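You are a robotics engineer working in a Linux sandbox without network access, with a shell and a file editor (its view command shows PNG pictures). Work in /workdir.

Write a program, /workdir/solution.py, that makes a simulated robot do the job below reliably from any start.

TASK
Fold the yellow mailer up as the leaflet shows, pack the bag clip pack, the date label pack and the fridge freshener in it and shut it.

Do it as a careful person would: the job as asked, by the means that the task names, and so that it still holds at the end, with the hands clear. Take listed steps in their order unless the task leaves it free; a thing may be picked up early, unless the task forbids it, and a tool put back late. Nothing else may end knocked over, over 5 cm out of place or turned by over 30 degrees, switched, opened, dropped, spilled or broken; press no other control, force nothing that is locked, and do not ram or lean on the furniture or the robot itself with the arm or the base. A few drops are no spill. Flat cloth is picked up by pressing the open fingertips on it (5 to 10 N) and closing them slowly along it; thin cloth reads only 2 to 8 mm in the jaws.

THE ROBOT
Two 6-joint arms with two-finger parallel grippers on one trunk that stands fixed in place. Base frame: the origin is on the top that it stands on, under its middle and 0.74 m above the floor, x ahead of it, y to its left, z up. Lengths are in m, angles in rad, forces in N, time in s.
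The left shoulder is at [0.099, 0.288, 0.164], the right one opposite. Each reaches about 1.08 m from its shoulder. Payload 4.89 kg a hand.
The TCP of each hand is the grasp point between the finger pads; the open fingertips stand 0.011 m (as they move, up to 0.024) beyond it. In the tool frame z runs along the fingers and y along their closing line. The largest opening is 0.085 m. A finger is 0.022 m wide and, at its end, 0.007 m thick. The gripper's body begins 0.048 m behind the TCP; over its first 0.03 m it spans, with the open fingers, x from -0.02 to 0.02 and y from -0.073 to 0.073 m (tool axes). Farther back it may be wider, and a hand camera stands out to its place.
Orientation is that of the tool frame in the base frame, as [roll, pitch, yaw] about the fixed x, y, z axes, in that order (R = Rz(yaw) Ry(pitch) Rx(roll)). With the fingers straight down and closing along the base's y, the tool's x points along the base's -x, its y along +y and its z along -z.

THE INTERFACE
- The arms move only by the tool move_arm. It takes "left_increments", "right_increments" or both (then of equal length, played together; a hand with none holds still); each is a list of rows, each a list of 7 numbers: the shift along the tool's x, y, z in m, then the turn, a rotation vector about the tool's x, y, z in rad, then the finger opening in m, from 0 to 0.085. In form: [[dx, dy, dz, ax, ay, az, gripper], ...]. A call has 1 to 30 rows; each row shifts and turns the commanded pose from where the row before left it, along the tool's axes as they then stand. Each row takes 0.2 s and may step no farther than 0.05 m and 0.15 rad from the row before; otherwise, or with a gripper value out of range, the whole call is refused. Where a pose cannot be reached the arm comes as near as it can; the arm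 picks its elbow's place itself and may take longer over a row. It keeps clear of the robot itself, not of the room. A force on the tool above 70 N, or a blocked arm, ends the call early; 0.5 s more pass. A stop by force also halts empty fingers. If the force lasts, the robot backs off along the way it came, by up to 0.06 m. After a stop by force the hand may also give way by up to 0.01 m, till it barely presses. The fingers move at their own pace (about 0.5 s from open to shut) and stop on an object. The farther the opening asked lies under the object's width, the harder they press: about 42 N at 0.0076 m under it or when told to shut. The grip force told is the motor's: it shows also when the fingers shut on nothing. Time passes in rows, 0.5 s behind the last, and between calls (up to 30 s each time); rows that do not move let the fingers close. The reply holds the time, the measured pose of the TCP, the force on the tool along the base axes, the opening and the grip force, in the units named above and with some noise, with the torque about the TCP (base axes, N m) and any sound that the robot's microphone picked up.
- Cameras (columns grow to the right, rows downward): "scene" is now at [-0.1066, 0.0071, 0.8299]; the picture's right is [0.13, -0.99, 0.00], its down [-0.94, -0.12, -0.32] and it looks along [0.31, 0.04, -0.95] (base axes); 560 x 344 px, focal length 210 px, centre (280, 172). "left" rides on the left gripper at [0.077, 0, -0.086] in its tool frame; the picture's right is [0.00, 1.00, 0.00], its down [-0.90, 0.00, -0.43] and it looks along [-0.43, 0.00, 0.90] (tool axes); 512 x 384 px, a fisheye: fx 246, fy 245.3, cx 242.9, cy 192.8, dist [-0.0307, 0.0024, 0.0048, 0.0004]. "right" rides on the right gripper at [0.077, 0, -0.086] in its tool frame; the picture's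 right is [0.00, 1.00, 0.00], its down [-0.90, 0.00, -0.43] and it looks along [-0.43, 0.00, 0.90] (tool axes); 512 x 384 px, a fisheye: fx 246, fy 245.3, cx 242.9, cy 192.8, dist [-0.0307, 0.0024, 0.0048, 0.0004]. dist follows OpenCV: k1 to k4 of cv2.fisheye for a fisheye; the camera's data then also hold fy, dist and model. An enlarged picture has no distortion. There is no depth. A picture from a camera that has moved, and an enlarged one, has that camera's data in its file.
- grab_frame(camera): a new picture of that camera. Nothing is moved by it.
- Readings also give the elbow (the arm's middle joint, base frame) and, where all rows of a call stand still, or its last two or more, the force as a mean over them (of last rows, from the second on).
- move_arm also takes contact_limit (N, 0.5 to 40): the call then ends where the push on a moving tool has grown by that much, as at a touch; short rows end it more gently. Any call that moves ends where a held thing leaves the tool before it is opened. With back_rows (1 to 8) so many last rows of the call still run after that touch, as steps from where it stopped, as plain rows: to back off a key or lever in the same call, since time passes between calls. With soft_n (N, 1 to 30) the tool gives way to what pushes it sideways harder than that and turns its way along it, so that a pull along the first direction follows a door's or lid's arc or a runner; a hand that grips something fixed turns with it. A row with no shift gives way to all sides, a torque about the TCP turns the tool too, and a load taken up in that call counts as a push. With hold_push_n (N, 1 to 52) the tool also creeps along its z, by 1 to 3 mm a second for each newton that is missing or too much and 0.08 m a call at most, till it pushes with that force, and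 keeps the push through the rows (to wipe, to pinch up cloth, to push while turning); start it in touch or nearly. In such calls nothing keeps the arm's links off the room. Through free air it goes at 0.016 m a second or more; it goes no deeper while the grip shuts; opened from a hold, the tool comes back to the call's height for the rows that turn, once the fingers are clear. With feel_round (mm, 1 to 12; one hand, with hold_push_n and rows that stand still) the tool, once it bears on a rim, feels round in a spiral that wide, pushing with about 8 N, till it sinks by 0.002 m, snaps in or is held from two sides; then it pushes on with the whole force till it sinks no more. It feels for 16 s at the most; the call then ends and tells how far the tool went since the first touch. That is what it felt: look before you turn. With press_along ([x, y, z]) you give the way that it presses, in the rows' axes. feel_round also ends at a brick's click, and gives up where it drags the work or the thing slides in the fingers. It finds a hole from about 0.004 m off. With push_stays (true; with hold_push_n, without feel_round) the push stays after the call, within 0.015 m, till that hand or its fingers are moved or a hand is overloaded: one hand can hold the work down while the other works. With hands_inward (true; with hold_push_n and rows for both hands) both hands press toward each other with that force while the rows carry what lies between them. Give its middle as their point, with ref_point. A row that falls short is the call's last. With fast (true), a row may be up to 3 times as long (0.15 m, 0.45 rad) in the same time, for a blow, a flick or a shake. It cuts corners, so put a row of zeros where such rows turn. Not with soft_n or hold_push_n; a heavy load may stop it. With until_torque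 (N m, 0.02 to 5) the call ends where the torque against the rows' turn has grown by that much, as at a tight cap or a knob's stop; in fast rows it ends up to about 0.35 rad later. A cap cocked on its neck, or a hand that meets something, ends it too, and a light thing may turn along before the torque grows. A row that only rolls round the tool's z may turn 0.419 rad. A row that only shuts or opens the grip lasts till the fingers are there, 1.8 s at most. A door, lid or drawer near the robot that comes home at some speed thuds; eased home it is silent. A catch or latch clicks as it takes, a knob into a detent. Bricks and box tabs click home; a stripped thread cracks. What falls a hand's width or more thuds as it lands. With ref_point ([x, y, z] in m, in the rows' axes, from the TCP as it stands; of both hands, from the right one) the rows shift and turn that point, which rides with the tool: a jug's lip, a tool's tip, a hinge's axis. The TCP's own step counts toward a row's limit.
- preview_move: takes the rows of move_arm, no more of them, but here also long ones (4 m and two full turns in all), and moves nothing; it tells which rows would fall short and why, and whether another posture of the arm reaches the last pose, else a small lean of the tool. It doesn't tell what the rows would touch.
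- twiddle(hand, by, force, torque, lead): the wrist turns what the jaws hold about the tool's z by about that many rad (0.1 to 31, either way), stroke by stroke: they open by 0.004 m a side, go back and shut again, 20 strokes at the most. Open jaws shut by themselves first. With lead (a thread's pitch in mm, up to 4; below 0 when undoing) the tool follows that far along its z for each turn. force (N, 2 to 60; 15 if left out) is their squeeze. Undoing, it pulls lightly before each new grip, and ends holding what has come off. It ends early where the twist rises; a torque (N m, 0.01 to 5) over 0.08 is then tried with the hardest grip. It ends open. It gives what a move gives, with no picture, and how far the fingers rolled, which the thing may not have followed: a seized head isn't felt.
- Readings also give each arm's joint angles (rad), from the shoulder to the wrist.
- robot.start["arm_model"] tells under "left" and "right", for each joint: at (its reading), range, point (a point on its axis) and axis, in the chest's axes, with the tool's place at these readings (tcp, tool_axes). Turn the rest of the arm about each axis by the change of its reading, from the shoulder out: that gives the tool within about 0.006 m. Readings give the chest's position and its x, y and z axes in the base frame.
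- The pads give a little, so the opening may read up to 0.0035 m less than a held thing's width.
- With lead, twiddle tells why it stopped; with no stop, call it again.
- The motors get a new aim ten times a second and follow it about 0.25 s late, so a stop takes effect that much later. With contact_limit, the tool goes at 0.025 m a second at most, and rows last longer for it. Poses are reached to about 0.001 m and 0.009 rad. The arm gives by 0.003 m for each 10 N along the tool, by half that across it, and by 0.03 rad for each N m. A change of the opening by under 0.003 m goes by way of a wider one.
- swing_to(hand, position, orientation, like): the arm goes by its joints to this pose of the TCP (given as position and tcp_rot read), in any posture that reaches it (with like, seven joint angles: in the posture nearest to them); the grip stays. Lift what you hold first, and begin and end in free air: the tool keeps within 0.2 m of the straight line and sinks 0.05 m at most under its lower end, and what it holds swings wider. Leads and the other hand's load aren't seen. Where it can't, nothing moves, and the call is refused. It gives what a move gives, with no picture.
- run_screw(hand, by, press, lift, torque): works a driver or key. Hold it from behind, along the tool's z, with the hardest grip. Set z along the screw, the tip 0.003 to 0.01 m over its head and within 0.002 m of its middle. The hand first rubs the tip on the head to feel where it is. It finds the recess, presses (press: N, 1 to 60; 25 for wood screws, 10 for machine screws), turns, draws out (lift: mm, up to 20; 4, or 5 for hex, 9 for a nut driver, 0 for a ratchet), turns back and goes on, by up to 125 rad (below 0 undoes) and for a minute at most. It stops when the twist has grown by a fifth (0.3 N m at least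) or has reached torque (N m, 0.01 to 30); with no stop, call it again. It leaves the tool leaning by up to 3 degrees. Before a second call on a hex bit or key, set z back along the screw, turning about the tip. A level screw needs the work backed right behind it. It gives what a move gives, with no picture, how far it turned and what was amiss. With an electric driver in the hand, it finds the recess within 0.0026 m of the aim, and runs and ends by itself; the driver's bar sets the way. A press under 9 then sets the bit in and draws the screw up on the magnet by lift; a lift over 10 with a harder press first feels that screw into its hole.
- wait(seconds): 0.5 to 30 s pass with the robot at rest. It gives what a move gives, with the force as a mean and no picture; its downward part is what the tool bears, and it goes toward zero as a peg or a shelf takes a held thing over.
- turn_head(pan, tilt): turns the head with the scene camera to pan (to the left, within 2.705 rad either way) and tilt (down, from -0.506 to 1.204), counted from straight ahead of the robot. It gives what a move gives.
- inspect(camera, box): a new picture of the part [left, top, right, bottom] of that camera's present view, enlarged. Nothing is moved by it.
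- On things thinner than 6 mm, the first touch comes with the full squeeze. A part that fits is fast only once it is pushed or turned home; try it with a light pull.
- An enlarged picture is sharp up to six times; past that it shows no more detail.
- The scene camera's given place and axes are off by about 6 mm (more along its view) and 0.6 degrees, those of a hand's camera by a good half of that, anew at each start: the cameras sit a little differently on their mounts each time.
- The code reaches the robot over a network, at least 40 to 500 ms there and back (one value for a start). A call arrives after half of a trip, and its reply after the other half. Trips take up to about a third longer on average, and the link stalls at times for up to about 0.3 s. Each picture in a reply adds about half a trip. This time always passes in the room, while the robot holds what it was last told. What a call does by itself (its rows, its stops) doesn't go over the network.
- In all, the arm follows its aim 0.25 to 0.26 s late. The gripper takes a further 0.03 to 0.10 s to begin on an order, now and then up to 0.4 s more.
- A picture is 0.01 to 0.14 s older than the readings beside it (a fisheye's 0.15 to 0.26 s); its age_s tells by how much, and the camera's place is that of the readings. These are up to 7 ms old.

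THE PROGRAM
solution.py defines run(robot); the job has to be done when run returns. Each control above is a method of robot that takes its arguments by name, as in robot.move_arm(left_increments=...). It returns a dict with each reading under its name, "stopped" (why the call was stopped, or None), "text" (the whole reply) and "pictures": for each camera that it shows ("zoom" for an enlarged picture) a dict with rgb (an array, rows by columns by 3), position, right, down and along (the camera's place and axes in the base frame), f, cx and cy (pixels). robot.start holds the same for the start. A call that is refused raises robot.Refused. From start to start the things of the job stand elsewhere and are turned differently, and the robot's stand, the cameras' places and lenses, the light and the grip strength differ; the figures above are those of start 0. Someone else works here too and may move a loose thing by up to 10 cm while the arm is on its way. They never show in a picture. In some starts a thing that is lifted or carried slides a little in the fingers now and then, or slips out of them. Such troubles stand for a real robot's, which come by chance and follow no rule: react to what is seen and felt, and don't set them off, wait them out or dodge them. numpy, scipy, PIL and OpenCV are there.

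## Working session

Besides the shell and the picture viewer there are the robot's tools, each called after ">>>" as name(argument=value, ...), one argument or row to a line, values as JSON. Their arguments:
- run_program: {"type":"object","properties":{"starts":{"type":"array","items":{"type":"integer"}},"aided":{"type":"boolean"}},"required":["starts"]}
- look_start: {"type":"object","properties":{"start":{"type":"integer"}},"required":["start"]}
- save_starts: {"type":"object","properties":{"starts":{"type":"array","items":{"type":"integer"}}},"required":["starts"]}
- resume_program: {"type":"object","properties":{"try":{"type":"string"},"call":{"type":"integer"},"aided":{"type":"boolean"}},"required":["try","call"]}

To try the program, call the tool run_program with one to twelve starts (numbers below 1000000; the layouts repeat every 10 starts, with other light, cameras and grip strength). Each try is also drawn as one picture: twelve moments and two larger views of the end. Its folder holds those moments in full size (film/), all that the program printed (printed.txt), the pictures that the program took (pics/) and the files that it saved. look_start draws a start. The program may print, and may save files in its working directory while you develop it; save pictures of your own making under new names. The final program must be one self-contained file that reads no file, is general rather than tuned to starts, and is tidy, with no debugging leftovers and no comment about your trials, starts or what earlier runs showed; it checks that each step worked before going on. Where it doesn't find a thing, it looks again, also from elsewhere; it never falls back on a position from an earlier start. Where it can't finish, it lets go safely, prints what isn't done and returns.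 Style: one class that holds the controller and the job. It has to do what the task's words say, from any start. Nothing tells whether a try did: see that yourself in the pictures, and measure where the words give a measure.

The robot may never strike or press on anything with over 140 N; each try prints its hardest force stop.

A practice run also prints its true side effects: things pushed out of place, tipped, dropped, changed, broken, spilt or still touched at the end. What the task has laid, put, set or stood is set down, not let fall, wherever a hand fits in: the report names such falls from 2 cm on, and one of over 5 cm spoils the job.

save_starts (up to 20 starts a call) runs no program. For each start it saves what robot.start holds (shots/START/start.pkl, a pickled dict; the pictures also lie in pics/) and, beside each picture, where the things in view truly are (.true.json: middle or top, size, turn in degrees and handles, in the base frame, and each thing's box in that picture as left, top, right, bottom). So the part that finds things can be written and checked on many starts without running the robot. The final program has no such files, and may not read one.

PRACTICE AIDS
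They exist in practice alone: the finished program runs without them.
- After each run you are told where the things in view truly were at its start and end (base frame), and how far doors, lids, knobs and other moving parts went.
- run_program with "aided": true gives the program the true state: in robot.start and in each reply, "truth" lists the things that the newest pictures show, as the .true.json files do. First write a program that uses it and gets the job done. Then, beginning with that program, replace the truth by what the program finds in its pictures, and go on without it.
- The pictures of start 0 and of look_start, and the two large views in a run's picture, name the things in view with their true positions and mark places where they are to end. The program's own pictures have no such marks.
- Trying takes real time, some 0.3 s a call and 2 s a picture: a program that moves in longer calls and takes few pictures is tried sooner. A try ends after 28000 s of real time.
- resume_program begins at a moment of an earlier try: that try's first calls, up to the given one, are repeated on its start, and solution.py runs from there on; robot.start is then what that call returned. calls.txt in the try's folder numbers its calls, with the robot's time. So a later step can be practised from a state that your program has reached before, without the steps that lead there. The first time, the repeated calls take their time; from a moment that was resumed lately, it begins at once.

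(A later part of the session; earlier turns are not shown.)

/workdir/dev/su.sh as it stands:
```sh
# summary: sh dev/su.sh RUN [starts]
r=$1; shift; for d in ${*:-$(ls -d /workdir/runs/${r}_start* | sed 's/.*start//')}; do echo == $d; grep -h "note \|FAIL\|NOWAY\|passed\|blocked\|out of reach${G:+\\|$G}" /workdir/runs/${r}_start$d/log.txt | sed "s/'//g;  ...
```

>>> run_program(
  starts=[50,51,52,53,54,55,56,57,58,59],
)

```text
start 50: the program ran to its end; ended at 851 s after 518 calls; force stops 0; side effects: none; picture: runs/082_start50/film.png
truly, at the start (base frame, m): yellow mailer middle [0.229, 0.067, 0.002], turned 110.0 degrees; bag clip pack middle [0.227, -0.279, 0.009], turned 176.0 degrees; yellow mailer inside top [0.226, 0.066, 0.003], turned 110.0 degrees; date label pack middle [0.047, -0.17, 0.008], turned 105.0 degrees; yellow mailer left front ear middle [0.358, -0.019, 0.002], turned to -0.0 degrees (shut 90.0, open 0.0); yellow mailer left inner wall middle [0.304, -0.139, 0.002], turned to 0.0 degrees (shut 90.0, open 0.0); yellow mailer left wall top middle [0.291, -0.102, 0.002], turned to 0.0 degrees (shut 90.0, open 0.0); yellow mailer left outer wall middle [0.277, -0.065, 0.002], turned to -0.0 degrees (shut 90.0, open 0.0); yellow mailer front wall middle [0.316, 0.099, 0.002], turned to -0.0 degrees (shut 90.0, open 0.0); yellow mailer left back ear middle [0.186, -0.082, 0.002], turned to 0.0 degrees (shut 90.0, open 0.0)
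truly, at the end (base frame, m): yellow mailer middle [0.239, 0.001, 0.002], turned -89.0 degrees
truly, parts that move: yellow mailer left front ear turns from 90 (shut) to 0 (open) degrees: -0 at the start, -42.3 to 154.5 on the way, 89.5 at the end; yellow mailer left inner wall turns from 90 (shut) to 0 (open) degrees: 0 at the start, 0 to 132 on the way, 98.8 at the end; yellow mailer left wall top turns from 90 (shut) to 0 (open) degrees: 0 at the start, -0.8 to 82.1 on the way, 80.5 at the end; yellow mailer left outer wall turns from 90 (shut) to 0 (open) degrees: -0 at the start, -1.3 to 90.5 on the way, 89.7 at the end; yellow mailer front wall turns from 90 (shut) to 0 (open) degrees: -0 at the start, -0 to 151.2 on the way, 88.5 at the end; yellow mailer left back ear turns from 90 (shut) to 0 (open) degrees: 0 at the start, -12.3 to 150.2 on the way, 89.5 at the end; yellow mailer left lid wing turns from 90 (shut) to 0 (open) degrees: 0 at the start, -0.1 to 170.1 on the way, 89.2 at the end; yellow mailer tuck flap turns from 90 (shut) to 0 (open) degrees: -0 at the start, -0.5 to 115.4 on the way, 89.6 at the end
The mailer is folded, packed and shut.

start 51: the program ran to its end; ended at 1152 s after 571 calls; force stops 0; side effects: none; picture: runs/082_start51/film.png
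truly, at the start (base frame, m): yellow mailer middle [0.169, 0.082, 0.002], turned 64.0 degrees; bag clip pack middle [0.133, -0.245, 0.009], turned 42.0 degrees; yellow mailer inside top [0.165, 0.084, 0.003], turned 64.0 degrees; date label pack middle [0.262, -0.181, 0.008], turned 174.0 degrees; fridge freshener middle [0.259, 0.447, 0.009], turned -126.0 degrees; yellow mailer right inner wall middle [0.264, 0.279, 0.002], turned to 0.0 degrees (shut 90.0, open 0.0); yellow mailer right wall top middle [0.247, 0.244, 0.002], turned to 0.0 degrees (shut 90.0, open 0.0); yellow mailer right front ear middle [0.306, 0.155, 0.002], turned to -0.0 degrees (shut 90.0, open 0.0); yellow mailer right outer wall middle [0.229, 0.208, 0.002], turned to -0.0 degrees (shut 90.0, open 0.0)
truly, at the end (base frame, m): 
truly, parts that move: yellow mailer right inner wall turns from 90 (shut) to 0 (open) degrees: 0 at the start, -0.3 to 140.1 on the way, 92.3 at the end; yellow mailer right wall top turns from 90 (shut) to 0 (open) degrees: 0 at the start, -1.3 to 88.8 on the way, 87.2 at the end; yellow mailer right front ear turns from 90 (shut) to 0 (open) degrees: -0 at the start, -42.7 to 153.2 on the way, 89.5 at the end; yellow mailer right outer wall turns from 90 (shut) to 0 (open) degrees: -0 at the start, -0.1 to 90.5 on the way, 89.6 at the end; yellow mailer left front ear turns from 90 (shut) to 0 (open) degrees: -0 at the start, -42.7 to 153.9 on the way, 89.5 at the end; yellow mailer left inner wall turns from 90 (shut) to 0 (open) degrees: 0 at the start, 0 to 133.2 on the way, 98.1 at the end; yellow mailer left wall top turns from 90 (shut) to 0 (open) degrees: 0 at the start, -1.3 to 84.6 on the way, 81.3 at the end; yellow mailer left outer wall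 turns from 90 (shut) to 0 (open) degrees: -0 at the start, -2.7 to 90.4 on the way, 89.7 at the end
The mailer is folded, packed and shut.

start 52: the program ran to its end; ended at 1040 s after 578 calls; force stops 1, the hardest at 70 N; side effects: none; picture: runs/082_start52/film.png
truly, at the start (base frame, m): yellow mailer middle [0.201, -0.021, 0.002], turned 77.0 degrees; bag clip pack middle [0.32, -0.263, 0.009], turned 91.0 degrees; yellow mailer inside top [0.197, -0.02, 0.003], turned 77.0 degrees; date label pack middle [0.007, -0.228, 0.008], turned 171.0 degrees; fridge freshener middle [0.165, 0.285, 0.009], turned -110.0 degrees; yellow mailer right front ear middle [0.319, 0.08, 0.002], turned to -0.0 degrees (shut 90.0, open 0.0)
truly, at the end (base frame, m): 
truly, parts that move: yellow mailer right front ear turns from 90 (shut) to 0 (open) degrees: -0 at the start, -38.4 to 155.1 on the way, 89.5 at the end; yellow mailer left lid wing turns from 90 (shut) to 0 (open) degrees: 0 at the start, 0 to 168.3 on the way, 89.2 at the end; yellow mailer left back ear turns from 90 (shut) to 0 (open) degrees: 0 at the start, -12.8 to 149.1 on the way, 89.5 at the end; yellow mailer left inner wall turns from 90 (shut) to 0 (open) degrees: 0 at the start, 0 to 132.8 on the way, 97.8 at the end; yellow mailer left wall top turns from 90 (shut) to 0 (open) degrees: 0 at the start, -1.1 to 84.4 on the way, 81.6 at the end; yellow mailer left outer wall turns from 90 (shut) to 0 (open) degrees: -0 at the start, -1.3 to 90.4 on the way, 89.7 at the end; yellow mailer lid turns from 90 (shut) to 0 (open) degrees: -0 at the start, -32.3 to 89.9 on the way, 89.9 at the end; yellow mailer back wall turns from 90 (shut) to 0 (open) degrees: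 -0 at the start, -0.1 to 144 on the way, 91 at the end
The mailer is folded, packed and shut.

start 53: the program ran to its end; ended at 926 s after 557 calls; force stops 0; side effects: none; picture: runs/082_start53/film.png
truly, at the start (base frame, m): yellow mailer middle [0.232, 0.069, 0.002], turned 76.0 degrees; bag clip pack middle [0.182, -0.338, 0.009], turned -71.0 degrees; yellow mailer inside top [0.228, 0.07, 0.003], turned 76.0 degrees; date label pack middle [0.053, -0.198, 0.008], turned -74.0 degrees; fridge freshener middle [0.287, 0.451, 0.009], turned 50.0 degrees; yellow mailer left front ear middle [0.291, -0.074, 0.002], turned to -0.0 degrees (shut 90.0, open 0.0); yellow mailer right front ear middle [0.351, 0.169, 0.002], turned to -0.0 degrees (shut 90.0, open 0.0); yellow mailer right inner wall middle [0.284, 0.282, 0.002], turned to 0.0 degrees (shut 90.0, open 0.0); yellow mailer right wall top middle [0.275, 0.244, 0.002], turned to 0.0 degrees (shut 90.0, open 0.0); yellow mailer right outer wall middle [0.265, 0.205, 0.002], turned to -0.0 degrees (shut 90.0, open 0.0); yellow mailer front wall middle [0.322, 0.047, 0.002], turned to -0.0 degrees (shut 90.0, open 0.0)
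truly, at the end (base frame, m): 
truly, parts that move: yellow mailer left front ear turns from 90 (shut) to 0 (open) degrees: -0 at the start, -45.7 to 152.9 on the way, 89.5 at the end; yellow mailer right front ear turns from 90 (shut) to 0 (open) degrees: -0 at the start, -45.7 to 155.8 on the way, 89.5 at the end; yellow mailer right inner wall turns from 90 (shut) to 0 (open) degrees: 0 at the start, -0.1 to 134.4 on the way, 94.8 at the end; yellow mailer right wall top turns from 90 (shut) to 0 (open) degrees: 0 at the start, -0.1 to 86.1 on the way, 84.6 at the end; yellow mailer right outer wall turns from 90 (shut) to 0 (open) degrees: -0 at the start, -0 to 90.5 on the way, 89.6 at the end; yellow mailer front wall turns from 90 (shut) to 0 (open) degrees: -0 at the start, -0.1 to 151.9 on the way, 89.2 at the end; yellow mailer left inner wall turns from 90 (shut) to 0 (open) degrees: 0 at the start, 0 to 132.7 on the way, 93.2 at the end; yellow mailer left wall top turns from 90 (shut) to 0 (open) degrees: 0 at the start, -1.2 to 87.3 on the way, 86.2 at the end
The mailer is folded, packed and shut.

start 54: the program ran to its end; ended at 1074 s after 550 calls; force stops 0; side effects: none; picture: runs/082_start54/film.png
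truly, at the start (base frame, m): yellow mailer middle [0.188, 0.16, 0.002], turned 107.0 degrees; bag clip pack middle [0.087, -0.101, 0.009], turned 25.0 degrees; yellow mailer inside top [0.184, 0.159, 0.003], turned 107.0 degrees; date label pack middle [0.105, -0.245, 0.008], turned -137.0 degrees; fridge freshener middle [0.279, 0.497, 0.009], turned 130.0 degrees; yellow mailer left front ear middle [0.313, 0.068, 0.002], turned to -0.0 degrees (shut 90.0, open 0.0); yellow mailer left wall top middle [0.242, -0.011, 0.002], turned to 0.0 degrees (shut 90.0, open 0.0); yellow mailer left inner wall middle [0.254, -0.049, 0.002], turned to 0.0 degrees (shut 90.0, open 0.0); yellow mailer front wall middle [0.277, 0.188, 0.002], turned to -0.0 degrees (shut 90.0, open 0.0); yellow mailer left outer wall middle [0.23, 0.027, 0.002], turned to -0.0 degrees (shut 90.0, open 0.0)
truly, at the end (base frame, m): 
truly, parts that move: yellow mailer left front ear turns from 90 (shut) to 0 (open) degrees: -0 at the start, -40.7 to 153.6 on the way, 89.5 at the end; yellow mailer left wall top turns from 90 (shut) to 0 (open) degrees: 0 at the start, -1.1 to 82.8 on the way, 82 at the end; yellow mailer left inner wall turns from 90 (shut) to 0 (open) degrees: 0 at the start, 0 to 131.4 on the way, 97.4 at the end; yellow mailer front wall turns from 90 (shut) to 0 (open) degrees: -0 at the start, -0 to 150.7 on the way, 89.2 at the end; yellow mailer left outer wall turns from 90 (shut) to 0 (open) degrees: -0 at the start, -1.4 to 90.4 on the way, 89.7 at the end; yellow mailer right front ear turns from 90 (shut) to 0 (open) degrees: -0 at the start, -40.7 to 153.7 on the way, 89.5 at the end; yellow mailer left back ear turns from 90 (shut) to 0 (open) degrees: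 0 at the start, -10.7 to 150.3 on the way, 89.5 at the end; yellow mailer left lid wing turns from 90 (shut) to 0 (open) degrees: 0 at the start, 0 to 168.2 on the way, 89.2 at the end
The mailer is folded, packed and shut.

start 55: the program ran to its end; ended at 1003 s after 532 calls; force stops 0; side effects: none; picture: runs/082_start55/film.png
truly, at the start (base frame, m): yellow mailer middle [0.193, -0.019, 0.002], turned -72.0 degrees; bag clip pack middle [0.088, 0.272, 0.009], turned -177.0 degrees; yellow mailer inside top [0.197, -0.018, 0.003], turned -72.0 degrees; date label pack middle [0.251, 0.233, 0.008], turned -133.0 degrees; fridge freshener middle [0.109, -0.266, 0.009], turned -61.0 degrees; yellow mailer left lid wing middle [0.333, 0.15, 0.002], turned to 0.0 degrees (shut 90.0, open 0.0); yellow mailer tuck flap middle [0.453, 0.063, 0.002], turned to -0.0 degrees (shut 90.0, open 0.0); yellow mailer right lid wing middle [0.405, -0.077, 0.002], turned to 0.0 degrees (shut 90.0, open 0.0); yellow mailer lid middle [0.369, 0.037, 0.002], turned to -0.0 degrees (shut 90.0, open 0.0); yellow mailer left back ear middle [0.243, 0.128, 0.002], turned to 0.0 degrees (shut 90.0, open 0.0); yellow mailer right back ear middle [0.318, -0.111, 0.002], turned to 0.0 degrees (shut 90.0, open 0.0); yellow mailer back wall middle [0.282, 0.009, 0.002], turned to -0.0 degrees (shut 90.0, open 0.0)
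truly, at the end (base frame, m): mailer leaflet middle [0.427, -0.448, 0.133], turned -101.0 degrees
truly, parts that move: yellow mailer left lid wing turns from 90 (shut) to 0 (open) degrees: 0 at the start, -21.5 to 165 on the way, 89.2 at the end; yellow mailer tuck flap turns from 90 (shut) to 0 (open) degrees: -0 at the start, -0.3 to 114.9 on the way, 89.9 at the end; yellow mailer right lid wing turns from 90 (shut) to 0 (open) degrees: 0 at the start, 0 to 168.5 on the way, 89.2 at the end; yellow mailer lid turns from 90 (shut) to 0 (open) degrees: -0 at the start, -35.4 to 89.8 on the way, 89.8 at the end; yellow mailer left back ear turns from 90 (shut) to 0 (open) degrees: 0 at the start, -11.8 to 156.8 on the way, 89.5 at the end; yellow mailer right back ear turns from 90 (shut) to 0 (open) degrees: 0 at the start, -11.8 to 151.2 on the way, 89.5 at the end; yellow mailer back wall turns from 90 (shut) to 0 (open) degrees: -0 at the start, -0.2 to 143.4 on the way, 91 at the end; yellow mailer right inner wall turns from 90 (shut) to 0 (open) degrees: 0 at the start, 0 to 133.4 on the way, 99.6 at the end
The mailer is folded, packed and shut.

start 56: the program ran to its end; ended at 990 s after 554 calls; force stops 0; side effects: none; picture: runs/082_start56/film.png
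truly, at the start (base frame, m): yellow mailer middle [0.17, -0.064, 0.002], turned -115.0 degrees; bag clip pack middle [0.002, 0.188, 0.009], turned -103.0 degrees; yellow mailer inside top [0.173, -0.065, 0.003], turned -115.0 degrees; date label pack middle [0.151, 0.232, 0.008], turned -128.0 degrees; fridge freshener middle [0.231, -0.327, 0.009], turned -81.0 degrees; yellow mailer tuck flap middle [0.416, -0.179, 0.002], turned to -0.0 degrees (shut 90.0, open 0.0); mailer leaflet middle [0.469, -0.49, 0.133], turned -102.0 degrees; yellow mailer lid middle [0.337, -0.142, 0.002], turned to -0.0 degrees (shut 90.0, open 0.0); yellow mailer right lid wing middle [0.286, -0.249, 0.002], turned to 0.0 degrees (shut 90.0, open 0.0); yellow mailer left lid wing middle [0.387, -0.033, 0.002], turned to 0.0 degrees (shut 90.0, open 0.0); yellow mailer back wall middle [0.254, -0.103, 0.002], turned to -0.0 degrees (shut 90.0, open 0.0); yellow mailer right back ear middle [0.2, -0.216, 0.002], turned to 0.0 degrees (shut 90.0, open 0.0); yellow mailer left inner wall middle [0.262, 0.135, 0.002], turned to 0.0 degrees (shut 90.0, open 0.0); yellow mailer left back ear middle [0.305, 0.011, 0.002], turned to 0.0 degrees (shut 90.0, open 0.0); yellow mailer left wall top middle [0.246, 0.099, 0.002], turned to 0.0 degrees (shut 90.0, open 0.0)
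truly, at the end (base frame, m): mailer leaflet middle [0.472, -0.489, 0.133], turned -103.0 degrees
truly, parts that move: yellow mailer tuck flap turns from 90 (shut) to 0 (open) degrees: -0 at the start, -0 to 114.1 on the way, 89.1 at the end; yellow mailer lid turns from 90 (shut) to 0 (open) degrees: -0 at the start, -35.1 to 90.6 on the way, 90.5 at the end; yellow mailer right lid wing turns from 90 (shut) to 0 (open) degrees: 0 at the start, 0 to 172 on the way, 89.3 at the end; yellow mailer left lid wing turns from 90 (shut) to 0 (open) degrees: 0 at the start, -22 to 172 on the way, 89.5 at the end; yellow mailer back wall turns from 90 (shut) to 0 (open) degrees: -0 at the start, -0.1 to 142.9 on the way, 91 at the end; yellow mailer right back ear turns from 90 (shut) to 0 (open) degrees: 0 at the start, -11.1 to 150.7 on the way, 89.5 at the end; yellow mailer left inner wall turns from 90 (shut) to 0 (open) degrees: 0 at the start, -0.1 to 137.5 on the way, 94.8 at the end; yellow mailer left back ear turns from 90 (shut) to 0 (open) degrees: 0 at the start, -11.1 to 159.3 on the way, 89.5 at the end
The mailer is folded, packed and shut.

start 57: the program ran to its end; ended at 1024 s after 524 calls; force stops 0; side effects: none; picture: runs/082_start57/film.png
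truly, at the start (base frame, m): yellow mailer middle [0.038, -0.175, 0.002], turned -93.0 degrees; bag clip pack middle [0.198, 0.066, 0.009], turned -108.0 degrees; yellow mailer inside top [0.042, -0.175, 0.003], turned -93.0 degrees; date label pack middle [0.177, 0.257, 0.008], turned 135.0 degrees; fridge freshener middle [-0.013, -0.657, 0.009], turned -106.0 degrees; mailer leaflet middle [0.343, -0.623, 0.133], turned -104.0 degrees; yellow mailer tuck flap middle [0.309, -0.191, 0.002], turned to -0.0 degrees (shut 90.0, open 0.0); yellow mailer left lid wing middle [0.228, -0.067, 0.002], turned to 0.0 degrees (shut 90.0, open 0.0); yellow mailer lid middle [0.222, -0.186, 0.002], turned to -0.0 degrees (shut 90.0, open 0.0)
truly, at the end (base frame, m): mailer leaflet middle [0.343, -0.623, 0.133], turned -104.0 degrees
truly, parts that move: yellow mailer tuck flap turns from 90 (shut) to 0 (open) degrees: -0 at the start, -0.3 to 115.7 on the way, 89.4 at the end; yellow mailer left lid wing turns from 90 (shut) to 0 (open) degrees: 0 at the start, -22.9 to 171.8 on the way, 89.3 at the end; yellow mailer lid turns from 90 (shut) to 0 (open) degrees: -0 at the start, -37.6 to 90.4 on the way, 90.3 at the end; yellow mailer right lid wing turns from 90 (shut) to 0 (open) degrees: 0 at the start, 0 to 164.4 on the way, 89.2 at the end; yellow mailer left inner wall turns from 90 (shut) to 0 (open) degrees: 0 at the start, 0 to 135.7 on the way, 94.2 at the end; yellow mailer left wall top turns from 90 (shut) to 0 (open) degrees: 0 at the start, -1.2 to 86.8 on the way, 85.2 at the end; yellow mailer left back ear turns from 90 (shut) to 0 (open) degrees: 0 at the start, -10.8 to 156.9 on the way, 89.5 at the end; yellow mailer left outer wall turns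 from 90 (shut) to 0 (open) degrees: -0 at the start, -0.1 to 90.5 on the way, 89.6 at the end
The mailer is folded, packed and shut.

start 58: the program ran to its end; ended at 1065 s after 516 calls; force stops 0; side effects: none; picture: runs/082_start58/film.png
truly, at the start (base frame, m): yellow mailer middle [0.179, -0.065, 0.002], turned -111.0 degrees; bag clip pack middle [0.041, 0.141, 0.009], turned -61.0 degrees; yellow mailer inside top [0.183, -0.067, 0.003], turned -111.0 degrees; date label pack middle [0.154, 0.31, 0.008], turned -151.0 degrees; fridge freshener middle [0.196, -0.426, 0.009], turned 176.0 degrees; mailer leaflet middle [0.444, -0.553, 0.133], turned -101.0 degrees; yellow mailer left lid wing middle [0.394, -0.022, 0.002], turned to 0.0 degrees (shut 90.0, open 0.0); yellow mailer left back ear middle [0.31, 0.018, 0.002], turned to 0.0 degrees (shut 90.0, open 0.0); yellow mailer tuck flap middle [0.433, -0.165, 0.002], turned to -0.0 degrees (shut 90.0, open 0.0); yellow mailer lid middle [0.351, -0.133, 0.002], turned to -0.0 degrees (shut 90.0, open 0.0); yellow mailer left inner wall middle [0.259, 0.139, 0.002], turned to 0.0 degrees (shut 90.0, open 0.0); yellow mailer left wall top middle [0.245, 0.102, 0.002], turned to 0.0 degrees (shut 90.0, open 0.0); yellow mailer right lid wing middle [0.307, -0.243, 0.002], turned to 0.0 degrees (shut 90.0, open 0.0); yellow mailer left outer wall middle [0.23, 0.065, 0.002], turned to -0.0 degrees (shut 90.0, open 0.0); yellow mailer back wall middle [0.266, -0.099, 0.002], turned to -0.0 degrees (shut 90.0, open 0.0)
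truly, at the end (base frame, m): mailer leaflet middle [0.444, -0.553, 0.133], turned -101.0 degrees
truly, parts that move: yellow mailer left lid wing turns from 90 (shut) to 0 (open) degrees: 0 at the start, -21.7 to 170.9 on the way, 89.2 at the end; yellow mailer left back ear turns from 90 (shut) to 0 (open) degrees: 0 at the start, -11.7 to 158.1 on the way, 89.5 at the end; yellow mailer tuck flap turns from 90 (shut) to 0 (open) degrees: -0 at the start, -0 to 115.6 on the way, 89.7 at the end; yellow mailer lid turns from 90 (shut) to 0 (open) degrees: -0 at the start, -34.8 to 89.9 on the way, 89.9 at the end; yellow mailer left inner wall turns from 90 (shut) to 0 (open) degrees: 0 at the start, 0 to 137.7 on the way, 94.9 at the end; yellow mailer left wall top turns from 90 (shut) to 0 (open) degrees: 0 at the start, -0.8 to 86 on the way, 84.6 at the end; yellow mailer right lid wing turns from 90 (shut) to 0 (open) degrees: 0 at the start, 0 to 163.9 on the way, 89.2 at the end; yellow mailer left outer wall turns from 90 (shut) to 0 (open) degrees: -0 at the start, -0.1 to 90.5 on the way, 89.6 at the end
The mailer is folded, packed and shut.

start 59: the program ran to its end; ended at 1320 s after 742 calls; force stops 0; side effects: none; picture: runs/082_start59/film.png
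truly, at the start (base frame, m): yellow mailer middle [0.202, -0.008, 0.002], turned 101.0 degrees; bag clip pack middle [0.078, -0.279, 0.009], turned 113.0 degrees; yellow mailer inside top [0.198, -0.009, 0.003], turned 101.0 degrees; date label pack middle [0.217, -0.344, 0.008], turned 121.0 degrees; fridge freshener middle [0.183, 0.369, 0.009], turned 88.0 degrees; yellow mailer front wall middle [0.293, 0.009, 0.002], turned to -0.0 degrees (shut 90.0, open 0.0); yellow mailer right front ear middle [0.269, 0.132, 0.002], turned to -0.0 degrees (shut 90.0, open 0.0); yellow mailer left front ear middle [0.315, -0.114, 0.002], turned to -0.0 degrees (shut 90.0, open 0.0); yellow mailer right outer wall middle [0.176, 0.13, 0.002], turned to -0.0 degrees (shut 90.0, open 0.0)
truly, at the end (base frame, m): yellow mailer middle [0.173, 0.036, 0.002], turned 116.0 degrees; bag clip pack middle [0.197, -0.201, 0.009], turned 125.0 degrees; yellow mailer inside top [0.17, 0.035, 0.003], turned 116.0 degrees; date label pack middle [-0.158, -0.226, 0.008], turned -180.0 degrees; fridge freshener middle [0.264, 0.377, 0.009], turned -45.0 degrees
truly, parts that move: yellow mailer front wall turns from 90 (shut) to 0 (open) degrees: -0 at the start, -0 to -0 on the way, 0 at the end; yellow mailer right front ear turns from 90 (shut) to 0 (open) degrees: -0 at the start, -0 to -0 on the way, -0 at the end; yellow mailer left front ear turns from 90 (shut) to 0 (open) degrees: -0 at the start, -0 to -0 on the way, 0 at the end; yellow mailer right outer wall turns from 90 (shut) to 0 (open) degrees: -0 at the start, -0 to -0 on the way, -0 at the end; yellow mailer left inner wall turns from 90 (shut) to 0 (open) degrees: 0 at the start, 0 to 0 on the way, -0 at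 the end; yellow mailer left wall top turns from 90 (shut) to 0 (open) degrees: 0 at the start, 0 to 0 on the way, 0 at the end; yellow mailer left outer wall turns from 90 (shut) to 0 (open) degrees: -0 at the start, -0 to -0 on the way, -0 at the end; yellow mailer left back ear turns from 90 (shut) to 0 (open) degrees: 0 at the start, 0 to 0 on the way, 0 at the end
Not done: laying the blank out, the front wall, the back wall, the first side wall, bending the lid back, the second side wall, packing the date label pack, packing the fridge freshener, packing the bag clip pack, shutting the lid (the packs could not be put out of the blank's way).
```

```bash
cd /workdir; W=190 sh dev/su.sh 082 50 51 52 53 54 55 56 57 58; grep -h "MARK\|PARK\|STROKE\|RETRY\|spot\|LOOK" runs/082_start59/log.txt | cut -c1-230 | head -50
```

```text
== 50
== 51
the right hand finds nothing to press on [lay_out, slide_blank, put_aside, drag_pack, drag_pack, press, bear_down]
the card lies too flat for a finger to get under it [front_wall, fold_front, under_edge]
== 52
181.0 slide_blank l [136   9   6] e [ -0.9 -20.3   5.9] F [0 0 2] w0.1  20 (left hand): the force on the tool passed 
181.0 slide_blank r [-241   63    4] e [ 3.4 49.1  2.5] F [-1  1  4] w0.0  20 (left hand): the force on the tool passed 
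== 53
the card lies too flat for a finger to get under it [front_wall, fold_front, under_edge]
== 54
the card lies too flat for a finger to get under it [front_wall, fold_front, under_edge]
== 55
the mailer has been moved [lay_out, slide_blank, confirm, confirm]
== 56
the mailer has been moved [lay_out, slide_blank, confirm, confirm]
2    the fridge freshener has slipped out [pack_in]
== 57
the lid does not stay back [bend_lid_back]
== 58
#### MARK 0 survey () clock 0.0
  spot 10 [('dat', array([ 0.22 ,  0.342, 58.2  ]), np.float64(3.4)), ('fri', array([ 0.186, -0.358, 88.2  ]), np.float64(4.3)), ('bag', array([ 0.074,  0.285, 68.4  ]), np.float64(3.4))]
  LOOK 1 locate clock 25.4 pics 3 cpu 1 share 0.92
#### MARK 1 lay_out () clock 25.4
PARK date label pack None
PARK bag clip pack None
  LOOK 2 look_at_pack clock 49.0 pics 1 cpu 0 dat ?
  LOOK 3 look_at_pack clock 57.6 pics 1 cpu 0 dat ?
PARK drag date label pack [ 0.2198  0.3424 58.2   ] [ 0.2142  0.2245 59.04  ]
PARK date label pack ('left', (1, -15, 0), array([-0.16 ,  0.225,  0.   ]))
PARK bag clip pack None
  LOOK 4 look_at_pack clock 65.4 pics 1 cpu 0 dat ?
PARK bag clip pack None
  LOOK 5 look_at_pack clock 88.9 pics 1 cpu 0 bag ?
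  LOOK 6 look_at_pack clock 97.2 pics 1 cpu 0 bag ?
PARK drag bag clip pack [ 0.0743  0.2853 68.4   ] [ 0.1388  0.225  67.07  ]
PARK bag clip pack None
  LOOK 7 look_at_pack clock 104.7 pics 1 cpu 0 bag ?
  LOOK 8 look_at_pack clock 111.0 pics 1 cpu 0 bag ?
PARK drag bag clip pack [ 0.1388  0.225  67.07  ] [ 0.1645  0.2005 66.65  ]
PARK bag clip pack None
  LOOK 9 look_at_pack clock 117.9 pics 1 cpu 0 bag ?
  LOOK 10 look_at_pack clock 125.1 pics 1 cpu 0 bag ?
PARK drag bag clip pack [ 0.1645  0.2005 66.65  ] [ 0.1397  0.2225 66.65  ]
PARK bag clip pack None
  LOOK 11 look_at_pack clock 131.6 pics 1 cpu 0 bag ?
  LOOK 12 look_at_pack clock 139.8 pics 1 cpu 0 bag ?
PARK drag bag clip pack [ 0.1397  0.2225 66.65  ] [ 0.1658  0.1998 66.23  ]
PARK bag clip pack None
  LOOK 13 look_at_pack clock 148.8 pics 1 cpu 0 bag ?
  LOOK 14 look_at_pack clock 156.0 pics 1 cpu 0 bag ?
PARK drag bag clip pack [ 0.1658  0.1998 66.23  ] [ 0.1908  0.1755 67.07  ]
PARK bag clip pack None
  LOOK 15 look_at_pack clock 164.3 pics 1 cpu 0 bag ?
  LOOK 16 look_at_pack clock 171.5 pics 1 cpu 0 bag ?
PARK drag bag clip pack [ 0.1908  0.1755 67.07  ] [ 0.2147  0.1987 67.07  ]
PARK bag clip pack None
  LOOK 17 look_at_pack clock 178.9 pics 1 cpu 0 bag ?
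  LOOK 18 look_at_pack clock 186.2 pics 1 cpu 0 bag ?
PARK drag bag clip pack [ 0.2147  0.1987 67.07  ] [ 0.1902  0.177  66.23  ]
PARK bag clip pack None
  LOOK 19 look_at_pack clock 194.8 pics 1 cpu 0 bag ?
  LOOK 20 look_at_pack clock 201.1 pics 1 cpu 0 bag ?
PARK drag bag clip pack [ 0.1902  0.177  66.23  ] [ 0.215   0.1985 64.9   ]
  note RETRY the packs could not be put out of the blank's way ['lay_out', 'slide_blank', 'put_aside']
  LOOK 21 locate clock 203.4 pics 3 cpu 2 share 0.89
PARK fridge freshener None
PARK bag clip pack None
  LOOK 22 look_at_pack clock 221.2 pics 1 cpu 0 fri ?
  LOOK 23 look_at_pack clock 230.4 pics 1 cpu 0 fri ?
```

View /workdir/runs/082_start59/film.png

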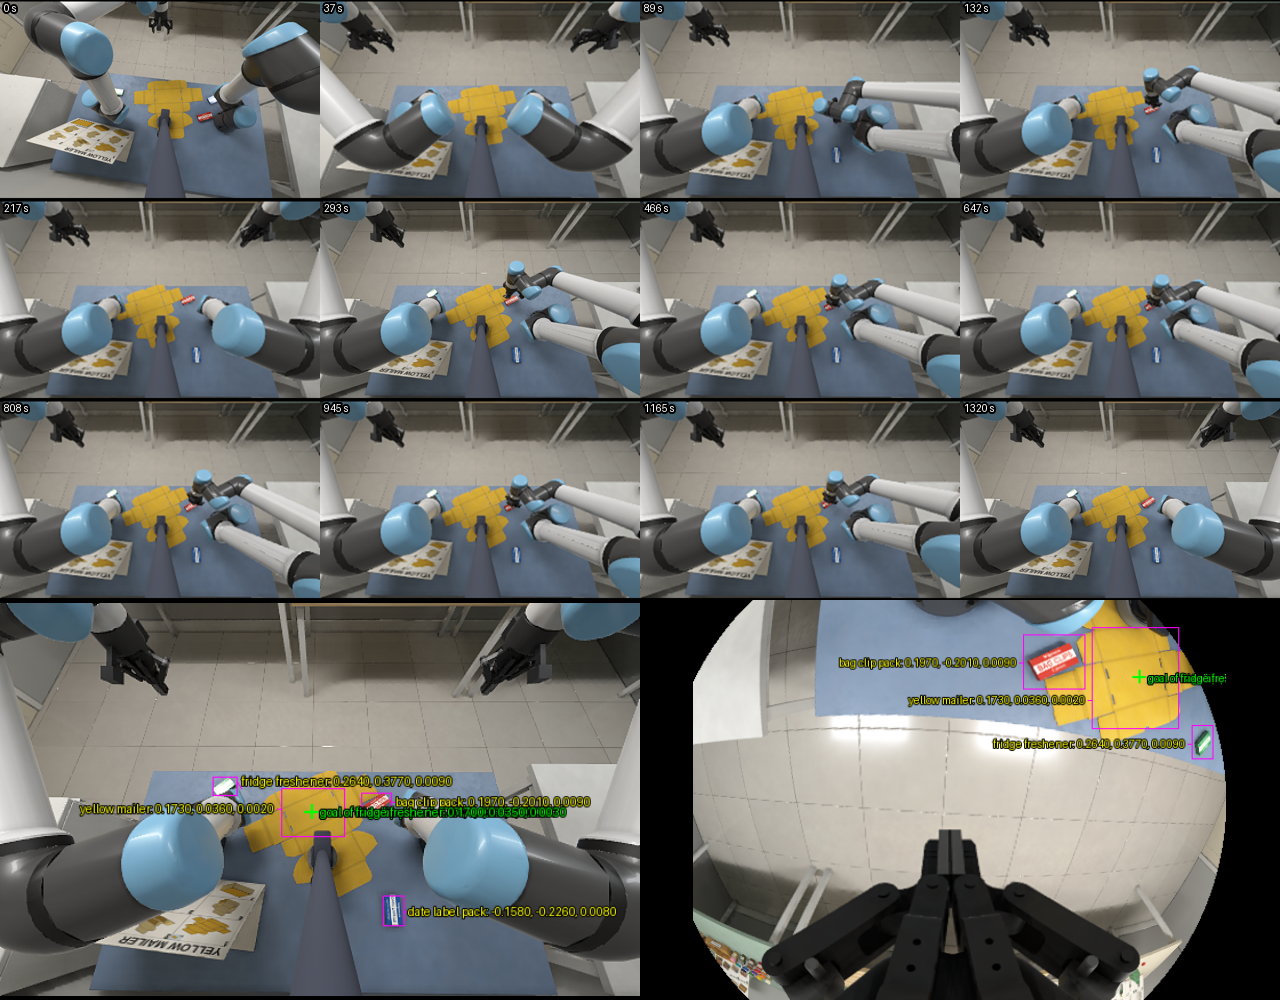

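```bash
cd /workdir && cat dev/rp.py; grep -h "PARK" runs/078_start49/log.txt runs/07[0-7]_start[0-9]9/log.txt | cut -c1-200; ls runs/082_start59/looks | head -12; grep -n "survey" runs/082_start59/log.txt | head
```

```text
"""offline replay helpers"""
import sys,glob,pickle; sys.path.insert(0,'/workdir/dev')
import numpy as np, cv2
exec(''.join(open(f).read() for f in sorted(glob.glob('/workdir/src/*.py'))))
np.set_printoptions(precision=3, suppress=True, linewidth=200)
COL=np.array([(0,0,0),(120,120,120),(130,170,200),(255,210,0),(255,255,255),(255,0,0),(0,200,0),(0,0,255)],np.uint8)
def load(path):
    d=pickle.load(open(glob.glob('/workdir/runs/'+path)[0],'rb')); j=MailerJob.__new__(MailerJob); j.__dict__.update(d['before']); j.random=np.random.default_rng(0); j.note=j.check=lambda *a:None
    j.views=[]
    for cam,pic,reply,opening,box in d['shots']:
        j.reply=reply; j.opening=opening; pic={**pic,'rgb':cv2.imdecode(pic['rgb'],-1)}; v=j.view_of(cam,pic); v.rgb=pic['rgb']; j.views.append(v)
    return j,d
def ck(n):
    w = n.split()[2:]; s = {'right': 1, 'left': -1}.get(w[0])
    if s is None: return {'front wall': 'front', 'back wall': 'back', 'lid': 'lid', 'tuck flap': 'flap'}.get(' '.join(w))
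    return ({'outer wall': 'outer', 'wall top': 'top', 'inner wall': 'inner', 'front ear': 'front ear', 'back ear': 'back ear', 'lid wing': 'wing'}[' '.join(w[1:])], s)
def true_creases(d): return {ck(n):t['now'] for n,t in d['truth'].items() if 'now' in t}
def overlay(v,place,creases,col=(255,0,255)):
    im=v.rgb.copy()
    for name,(R,s) in panel_frames(place,creases).items():
        P=np.insert(outline_points(PANELS[name][3],.01),2,0,axis=1)@R.T+s
        cv2.polylines(im,[(projected(v,P)*8).astype(np.int32)],True,col,1,cv2.LINE_AA,3)
    return im
def sheet(ims,cols,scale=1.0):
    h=max(i.shape[0] for i in ims); w=max(i.shape[1] for i in ims); out=np.zeros((h*((len(ims)+cols-1)//cols),w*cols,3),np.uint8)
    for k,i in enumerate(ims): out[k//cols*h:k//cols*h+i.shape[0],k%cols*w:k%cols*w+i.shape[1]]=i
    cv2.imwrite('/workdir/pics/a.png',cv2.resize(out,None,fx=scale,fy=scale,interpolation=cv2.INTER_AREA)[...,::-1])
PARK date label pack None
PARK bag clip pack None
PARK drag date label pack [ 0.2223  0.3403 62.85  ] [ 0.2237  0.211  58.44  ]
PARK date label pack ('left', (1, -15, 0), array([-0.15,  0.21,  0.  ]))
PARK bag clip pack None
PARK bag clip pack None
PARK drag bag clip pack [ 0.088   0.2794 66.6   ] [ 0.099   0.2073 67.51  ]
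PARK bag clip pack ('right', (-1, 0, 0), array([-0.125, -0.14 ,  0.   ]))
PARK fridge freshener None
PARK bag clip pack ('right', (1, 0, 0), array([-0.15 , -0.165,  0.   ]))
PARK fridge freshener None
PARK drag fridge freshener [ 0.1886 -0.361  91.95  ] [ 0.1982 -0.2163 97.2   ]
PARK fridge freshener ('right', (1, 15, 0), array([-0.2 , -0.29, 45.  ]))
PARK bag clip pack ('right', (1, 0, 0), array([-0.2 , -0.14,  0.  ]))
PARK date label pack None
PARK bag clip pack None
PARK drag date label pack [ 0.2118  0.334  55.5   ] [ 0.2144  0.2274 58.7   ]
PARK date label pack ('left', (-1, -30, 0), array([-0.16 ,  0.225, 45.   ]))
PARK bag clip pack None
PARK date label pack ('left', (-1, -30, 0), array([-0.16 ,  0.225, 45.   ]))
PARK bag clip pack None
PARK date label pack ('left', (-1, -30, 0), array([-0.16 ,  0.225, 45.   ]))
PARK bag clip pack None
PARK date label pack ('left', (-1, -30, 0), array([-0.16 ,  0.225, 45.   ]))
PARK bag clip pack None
PARK date label pack ('left', (-1, -30, 0), array([-0.16 ,  0.225, 45.   ]))
PARK bag clip pack None
PARK date label pack ('left', (-1, -30, 0), array([-0.16 ,  0.225, 45.   ]))
PARK bag clip pack None
PARK date label pack ('left', (-1, -30, 0), array([-0.16 ,  0.225, 45.   ]))
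PARK bag clip pack None
PARK date label pack ('left', (-1, -30, 0), array([-0.16 ,  0.225, 45.   ]))
PARK bag clip pack None
PARK date label pack ('left', (-1, -30, 0), array([-0.16 ,  0.225, 45.   ]))
PARK bag clip pack None
PARK date label pack ('left', (-1, -30, 0), array([-0.135,  0.2  , 45.   ]))
PARK fridge freshener None
PARK bag clip pack None
PARK date label pack ('left', (-1, -30, 0), array([-0.135,  0.2  , 45.   ]))
PARK fridge freshener None
PARK bag clip pack None
PARK date label pack ('left', (-1, -30, 0), array([-0.135,  0.2  , 45.   ]))
PARK fridge freshener None
PARK bag clip pack None
PARK date label pack ('left', (-1, -30, 0), array([-0.135,  0.2  , 45.   ]))
PARK fridge freshener None
PARK bag clip pack None
PARK date label pack ('left', (-1, -30, 0), array([-0.135,  0.2  , 45.   ]))
PARK fridge freshener None
PARK bag clip pack None
PARK date label pack ('left', (-1, -30, 0), array([-0.135,  0.2  , 45.   ]))
PARK fridge freshener None
PARK bag clip pack None
PARK date label pack ('left', (-1, -30, 0), array([-0.135,  0.2  , 45.   ]))
PARK fridge freshener None
PARK bag clip pack None
PARK date label pack ('left', (-1, -30, 0), array([-0.135,  0.2  , 45.   ]))
PARK fridge freshener None
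PARK bag clip pack None
PARK date label pack ('left', (-1, -30, 0), array([-0.135,  0.2  , 45.   ]))
PARK fridge freshener None
PARK bag clip pack None
PARK date label pack ('left', (-1, -30, 0), array([-0.135,  0.2  , 45.   ]))
PARK fridge freshener None
PARK bag clip pack None
PARK date label pack ('left', (-1, -30, 0), array([-0.135,  0.2  , 45.   ]))
PARK fridge freshener None
PARK bag clip pack None
PARK date label pack ('left', (-1, -30, 0), array([-0.135,  0.2  , 45.   ]))
PARK fridge freshener None
PARK bag clip pack None
PARK date label pack ('left', (-1, -30, 0), array([-0.135,  0.2  , 45.   ]))
PARK fridge freshener None
PARK bag clip pack None
PARK date label pack ('left', (-1, -30, 0), array([-0.135,  0.2  , 45.   ]))
PARK fridge freshener None
PARK bag clip pack None
PARK date label pack ('left', (-1, -30, 0), array([-0.135,  0.2  , 45.   ]))
PARK fridge freshener None
PARK bag clip pack None
PARK date label pack ('left', (-1, -30, 0), array([-0.135,  0.2  , 45.   ]))
PARK fridge freshener None
PARK bag clip pack None
PARK date label pack ('left', (-1, -30, 0), array([-0.135,  0.2  , 45.   ]))
PARK fridge freshener None
PARK bag clip pack None
PARK date label pack ('left', (-1, -30, 0), array([-0.135,  0.2  , 45.   ]))
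PARK fridge freshener None
PARK bag clip pack None
PARK date label pack ('left', (-1, -30, 0), array([-0.135,  0.2  , 45.   ]))
PARK fridge freshener None
PARK bag clip pack None
PARK date label pack ('left', (-1, -30, 0), array([-0.135,  0.2  , 45.   ]))
PARK fridge freshener None
PARK bag clip pack None
PARK date label pack ('left', (-1, -30, 0), array([-0.135,  0.2  , 45.   ]))
PARK fridge freshener None
PARK bag clip pack None
PARK date label pack ('left', (-1, -30, 0), array([-0.135,  0.2  , 45.   ]))
PARK fridge freshener None
PARK bag clip pack None
PARK date label pack ('left', (-1, -30, 0), array([-0.135,  0.2  , 45.   ]))
PARK fridge freshener None
PARK bag clip pack None
PARK date label pack ('left', (-1, -30, 0), array([-0.135,  0.2  , 45.   ]))
PARK fridge freshener None
PARK bag clip pack None
PARK date label pack ('left', (-1, -30, 0), array([-0.135,  0.2  , 45.   ]))
PARK fridge freshener None
PARK bag clip pack None
PARK date label pack ('left', (-1, -30, 0), array([-0.135,  0.2  , 45.   ]))
PARK fridge freshener None
PARK bag clip pack None
PARK date label pack ('left', (-1, -30, 0), array([-0.135,  0.2  , 45.   ]))
PARK fridge freshener None
PARK bag clip pack None
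PARK date label pack ('left', (-1, -30, 0), array([-0.135,  0.2  , 45.   ]))
PARK fridge freshener None
PARK bag clip pack None
PARK date label pack ('left', (-1, -30, 0), array([-0.135,  0.2  , 45.   ]))
PARK fridge freshener None
PARK bag clip pack None
PARK date label pack ('left', (-1, -30, 0), array([-0.135,  0.2  , 45.   ]))
PARK fridge freshener None
PARK bag clip pack None
PARK date label pack ('left', (-1, -30, 0), array([-0.135,  0.2  , 45.   ]))
PARK fridge freshener None
PARK bag clip pack None
PARK date label pack ('left', (-1, -30, 0), array([-0.135,  0.2  , 45.   ]))
PARK fridge freshener None
PARK bag clip pack None
PARK date label pack ('left', (-1, -30, 0), array([-0.135,  0.2  , 45.   ]))
PARK fridge freshener None
PARK bag clip pack None
PARK date label pack ('left', (-1, -30, 0), array([-0.135,  0.2  , 45.   ]))
PARK fridge freshener None
PARK bag clip pack None
PARK date label pack ('left', (-1, -30, 0), array([-0.135,  0.2  , 45.   ]))
PARK fridge freshener None
PARK bag clip pack None
PARK date label pack ('left', (-1, -30, 0), array([-0.135,  0.2  , 45.   ]))
PARK fridge freshener None
PARK bag clip pack None
PARK date label pack ('left', (-1, -30, 0), array([-0.135,  0.2  , 45.   ]))
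PARK fridge freshener None
PARK bag clip pack None
PARK date label pack ('left', (-1, -30, 0), array([-0.135,  0.2  , 45.   ]))
PARK fridge freshener None
PARK bag clip pack None
PARK date label pack ('left', (-1, -30, 0), array([-0.135,  0.2  , 45.   ]))
PARK fridge freshener None
PARK bag clip pack None
PARK date label pack ('left', (-1, -30, 0), array([-0.135,  0.2  , 45.   ]))
PARK fridge freshener None
PARK bag clip pack None
PARK date label pack ('left', (-1, -30, 0), array([-0.135,  0.2  , 45.   ]))
PARK fridge freshener None
PARK bag clip pack None
PARK date label pack ('left', (-1, -30, 0), array([-0.135,  0.2  , 45.   ]))
PARK fridge freshener None
PARK bag clip pack None
PARK date label pack ('left', (-1, -30, 0), array([-0.135,  0.2  , 45.   ]))
PARK fridge freshener None
PARK bag clip pack None
PARK date label pack ('left', (-1, -30, 0), array([-0.135,  0.2  , 45.   ]))
PARK fridge freshener None
PARK bag clip pack None
PARK date label pack ('left', (-1, -30, 0), array([-0.135,  0.2  , 45.   ]))
PARK fridge freshener None
PARK bag clip pack None
PARK date label pack ('left', (-1, -30, 0), array([-0.135,  0.2  , 45.   ]))
PARK fridge freshener None
PARK bag clip pack None
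PARK date label pack ('left', (-1, -30, 0), array([-0.135,  0.2  , 45.   ]))
PARK fridge freshener None
PARK bag clip pack None
PARK date label pack ('left', (-1, -30, 0), array([-0.135,  0.2  , 45.   ]))
PARK fridge freshener None
PARK bag clip pack None
PARK date label pack ('left', (-1, -30, 0), array([-0.135,  0.2  , 45.   ]))
PARK fridge freshener None
PARK bag clip pack None
PARK date label pack ('left', (-1, -30, 0), array([-0.135,  0.2  , 45.   ]))
PARK fridge freshener None
PARK bag clip pack None
PARK date label pack ('left', (-1, -30, 0), array([-0.135,  0.2  , 45.   ]))
PARK fridge freshener None
PARK bag clip pack None
PARK date label pack ('left', (-1, -30, 0), array([-0.135,  0.2  , 45.   ]))
PARK fridge freshener None
PARK bag clip pack None
PARK date label pack ('left', (-1, -30, 0), array([-0.135,  0.2  , 45.   ]))
PARK fridge freshener None
PARK bag clip pack None
PARK date label pack ('left', (-1, -30, 0), array([-0.135,  0.2  , 45.   ]))
PARK fridge freshener None
PARK bag clip pack None
PARK date label pack ('left', (-1, -30, 0), array([-0.135,  0.2  , 45.   ]))
PARK fridge freshener None
PARK bag clip pack None
PARK date label pack ('left', (-1, -30, 0), array([-0.135,  0.2  , 45.   ]))
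PARK fridge freshener None
PARK bag clip pack None
PARK date label pack ('left', (-1, -30, 0), array([-0.135,  0.2  , 45.   ]))
PARK fridge freshener None
PARK bag clip pack None
PARK date label pack ('left', (-1, -30, 0), array([-0.135,  0.2  , 45.   ]))
PARK fridge freshener None
PARK bag clip pack None
PARK date label pack ('left', (-1, -30, 0), array([-0.135,  0.2  , 45.   ]))
PARK fridge freshener None
PARK bag clip pack None
PARK date label pack ('left', (-1, -30, 0), array([-0.135,  0.2  , 45.   ]))
PARK fridge freshener None
PARK bag clip pack None
PARK date label pack ('left', (-1, -30, 0), array([-0.135,  0.2  , 45.   ]))
PARK fridge freshener None
PARK bag clip pack None
PARK date label pack ('left', (-1, -30, 0), array([-0.135,  0.2  , 45.   ]))
PARK fridge freshener None
PARK bag clip pack None
PARK date label pack ('left', (-1, -30, 0), array([-0.135,  0.2  , 45.   ]))
PARK fridge freshener None
PARK bag clip pack None
PARK date label pack ('left', (-1, -30, 0), array([-0.135,  0.2  , 45.   ]))
PARK fridge freshener None
PARK bag clip pack None
PARK date label pack ('left', (-1, -30, 0), array([-0.135,  0.2  , 45.   ]))
PARK fridge freshener None
PARK bag clip pack None
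PARK date label pack ('left', (-1, -30, 0), array([-0.135,  0.2  , 45.   ]))
PARK fridge freshener None
PARK bag clip pack None
PARK date label pack ('left', (-1, -30, 0), array([-0.135,  0.2  , 45.   ]))
PARK fridge freshener None
PARK bag clip pack None
PARK date label pack ('left', (-1, -30, 0), array([-0.135,  0.2  , 45.   ]))
PARK fridge freshener None
PARK bag clip pack None
PARK date label pack ('left', (-1, -30, 0), array([-0.135,  0.2  , 45.   ]))
PARK fridge freshener None
PARK bag clip pack None
PARK date label pack ('left', (-1, -30, 0), array([-0.135,  0.2  , 45.   ]))
PARK fridge freshener None
PARK bag clip pack None
001_locate.pkl
002_look_at_pack.pkl
003_look_at_pack.pkl
004_look_at_pack.pkl
005_look_at_pack.pkl
006_look_at_pack.pkl
007_look_at_pack.pkl
008_look_at_pack.pkl
009_look_at_pack.pkl
010_look_at_pack.pkl
011_look_at_pack.pkl
012_look_at_pack.pkl
1:#### MARK 0 survey () clock 0.0
2:3.0 survey l [510  92 400] e [-3.4 -1.  -0.1] F [-1  0  0] w85.1  
3:3.0 survey r [ 329 -700  398] e [ 2.1 -1.1 -2.4] F [-1  1  1] w85.3  
5:12.4 survey l [ 679 -220  402] e [-0.7  2.4  1.7] F [0 1 1] w85.3  
6:12.4 survey r [-133 -251  403] e [-0.4 -1.4  2.8] F [ 0  1 -1] w85.1  
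```

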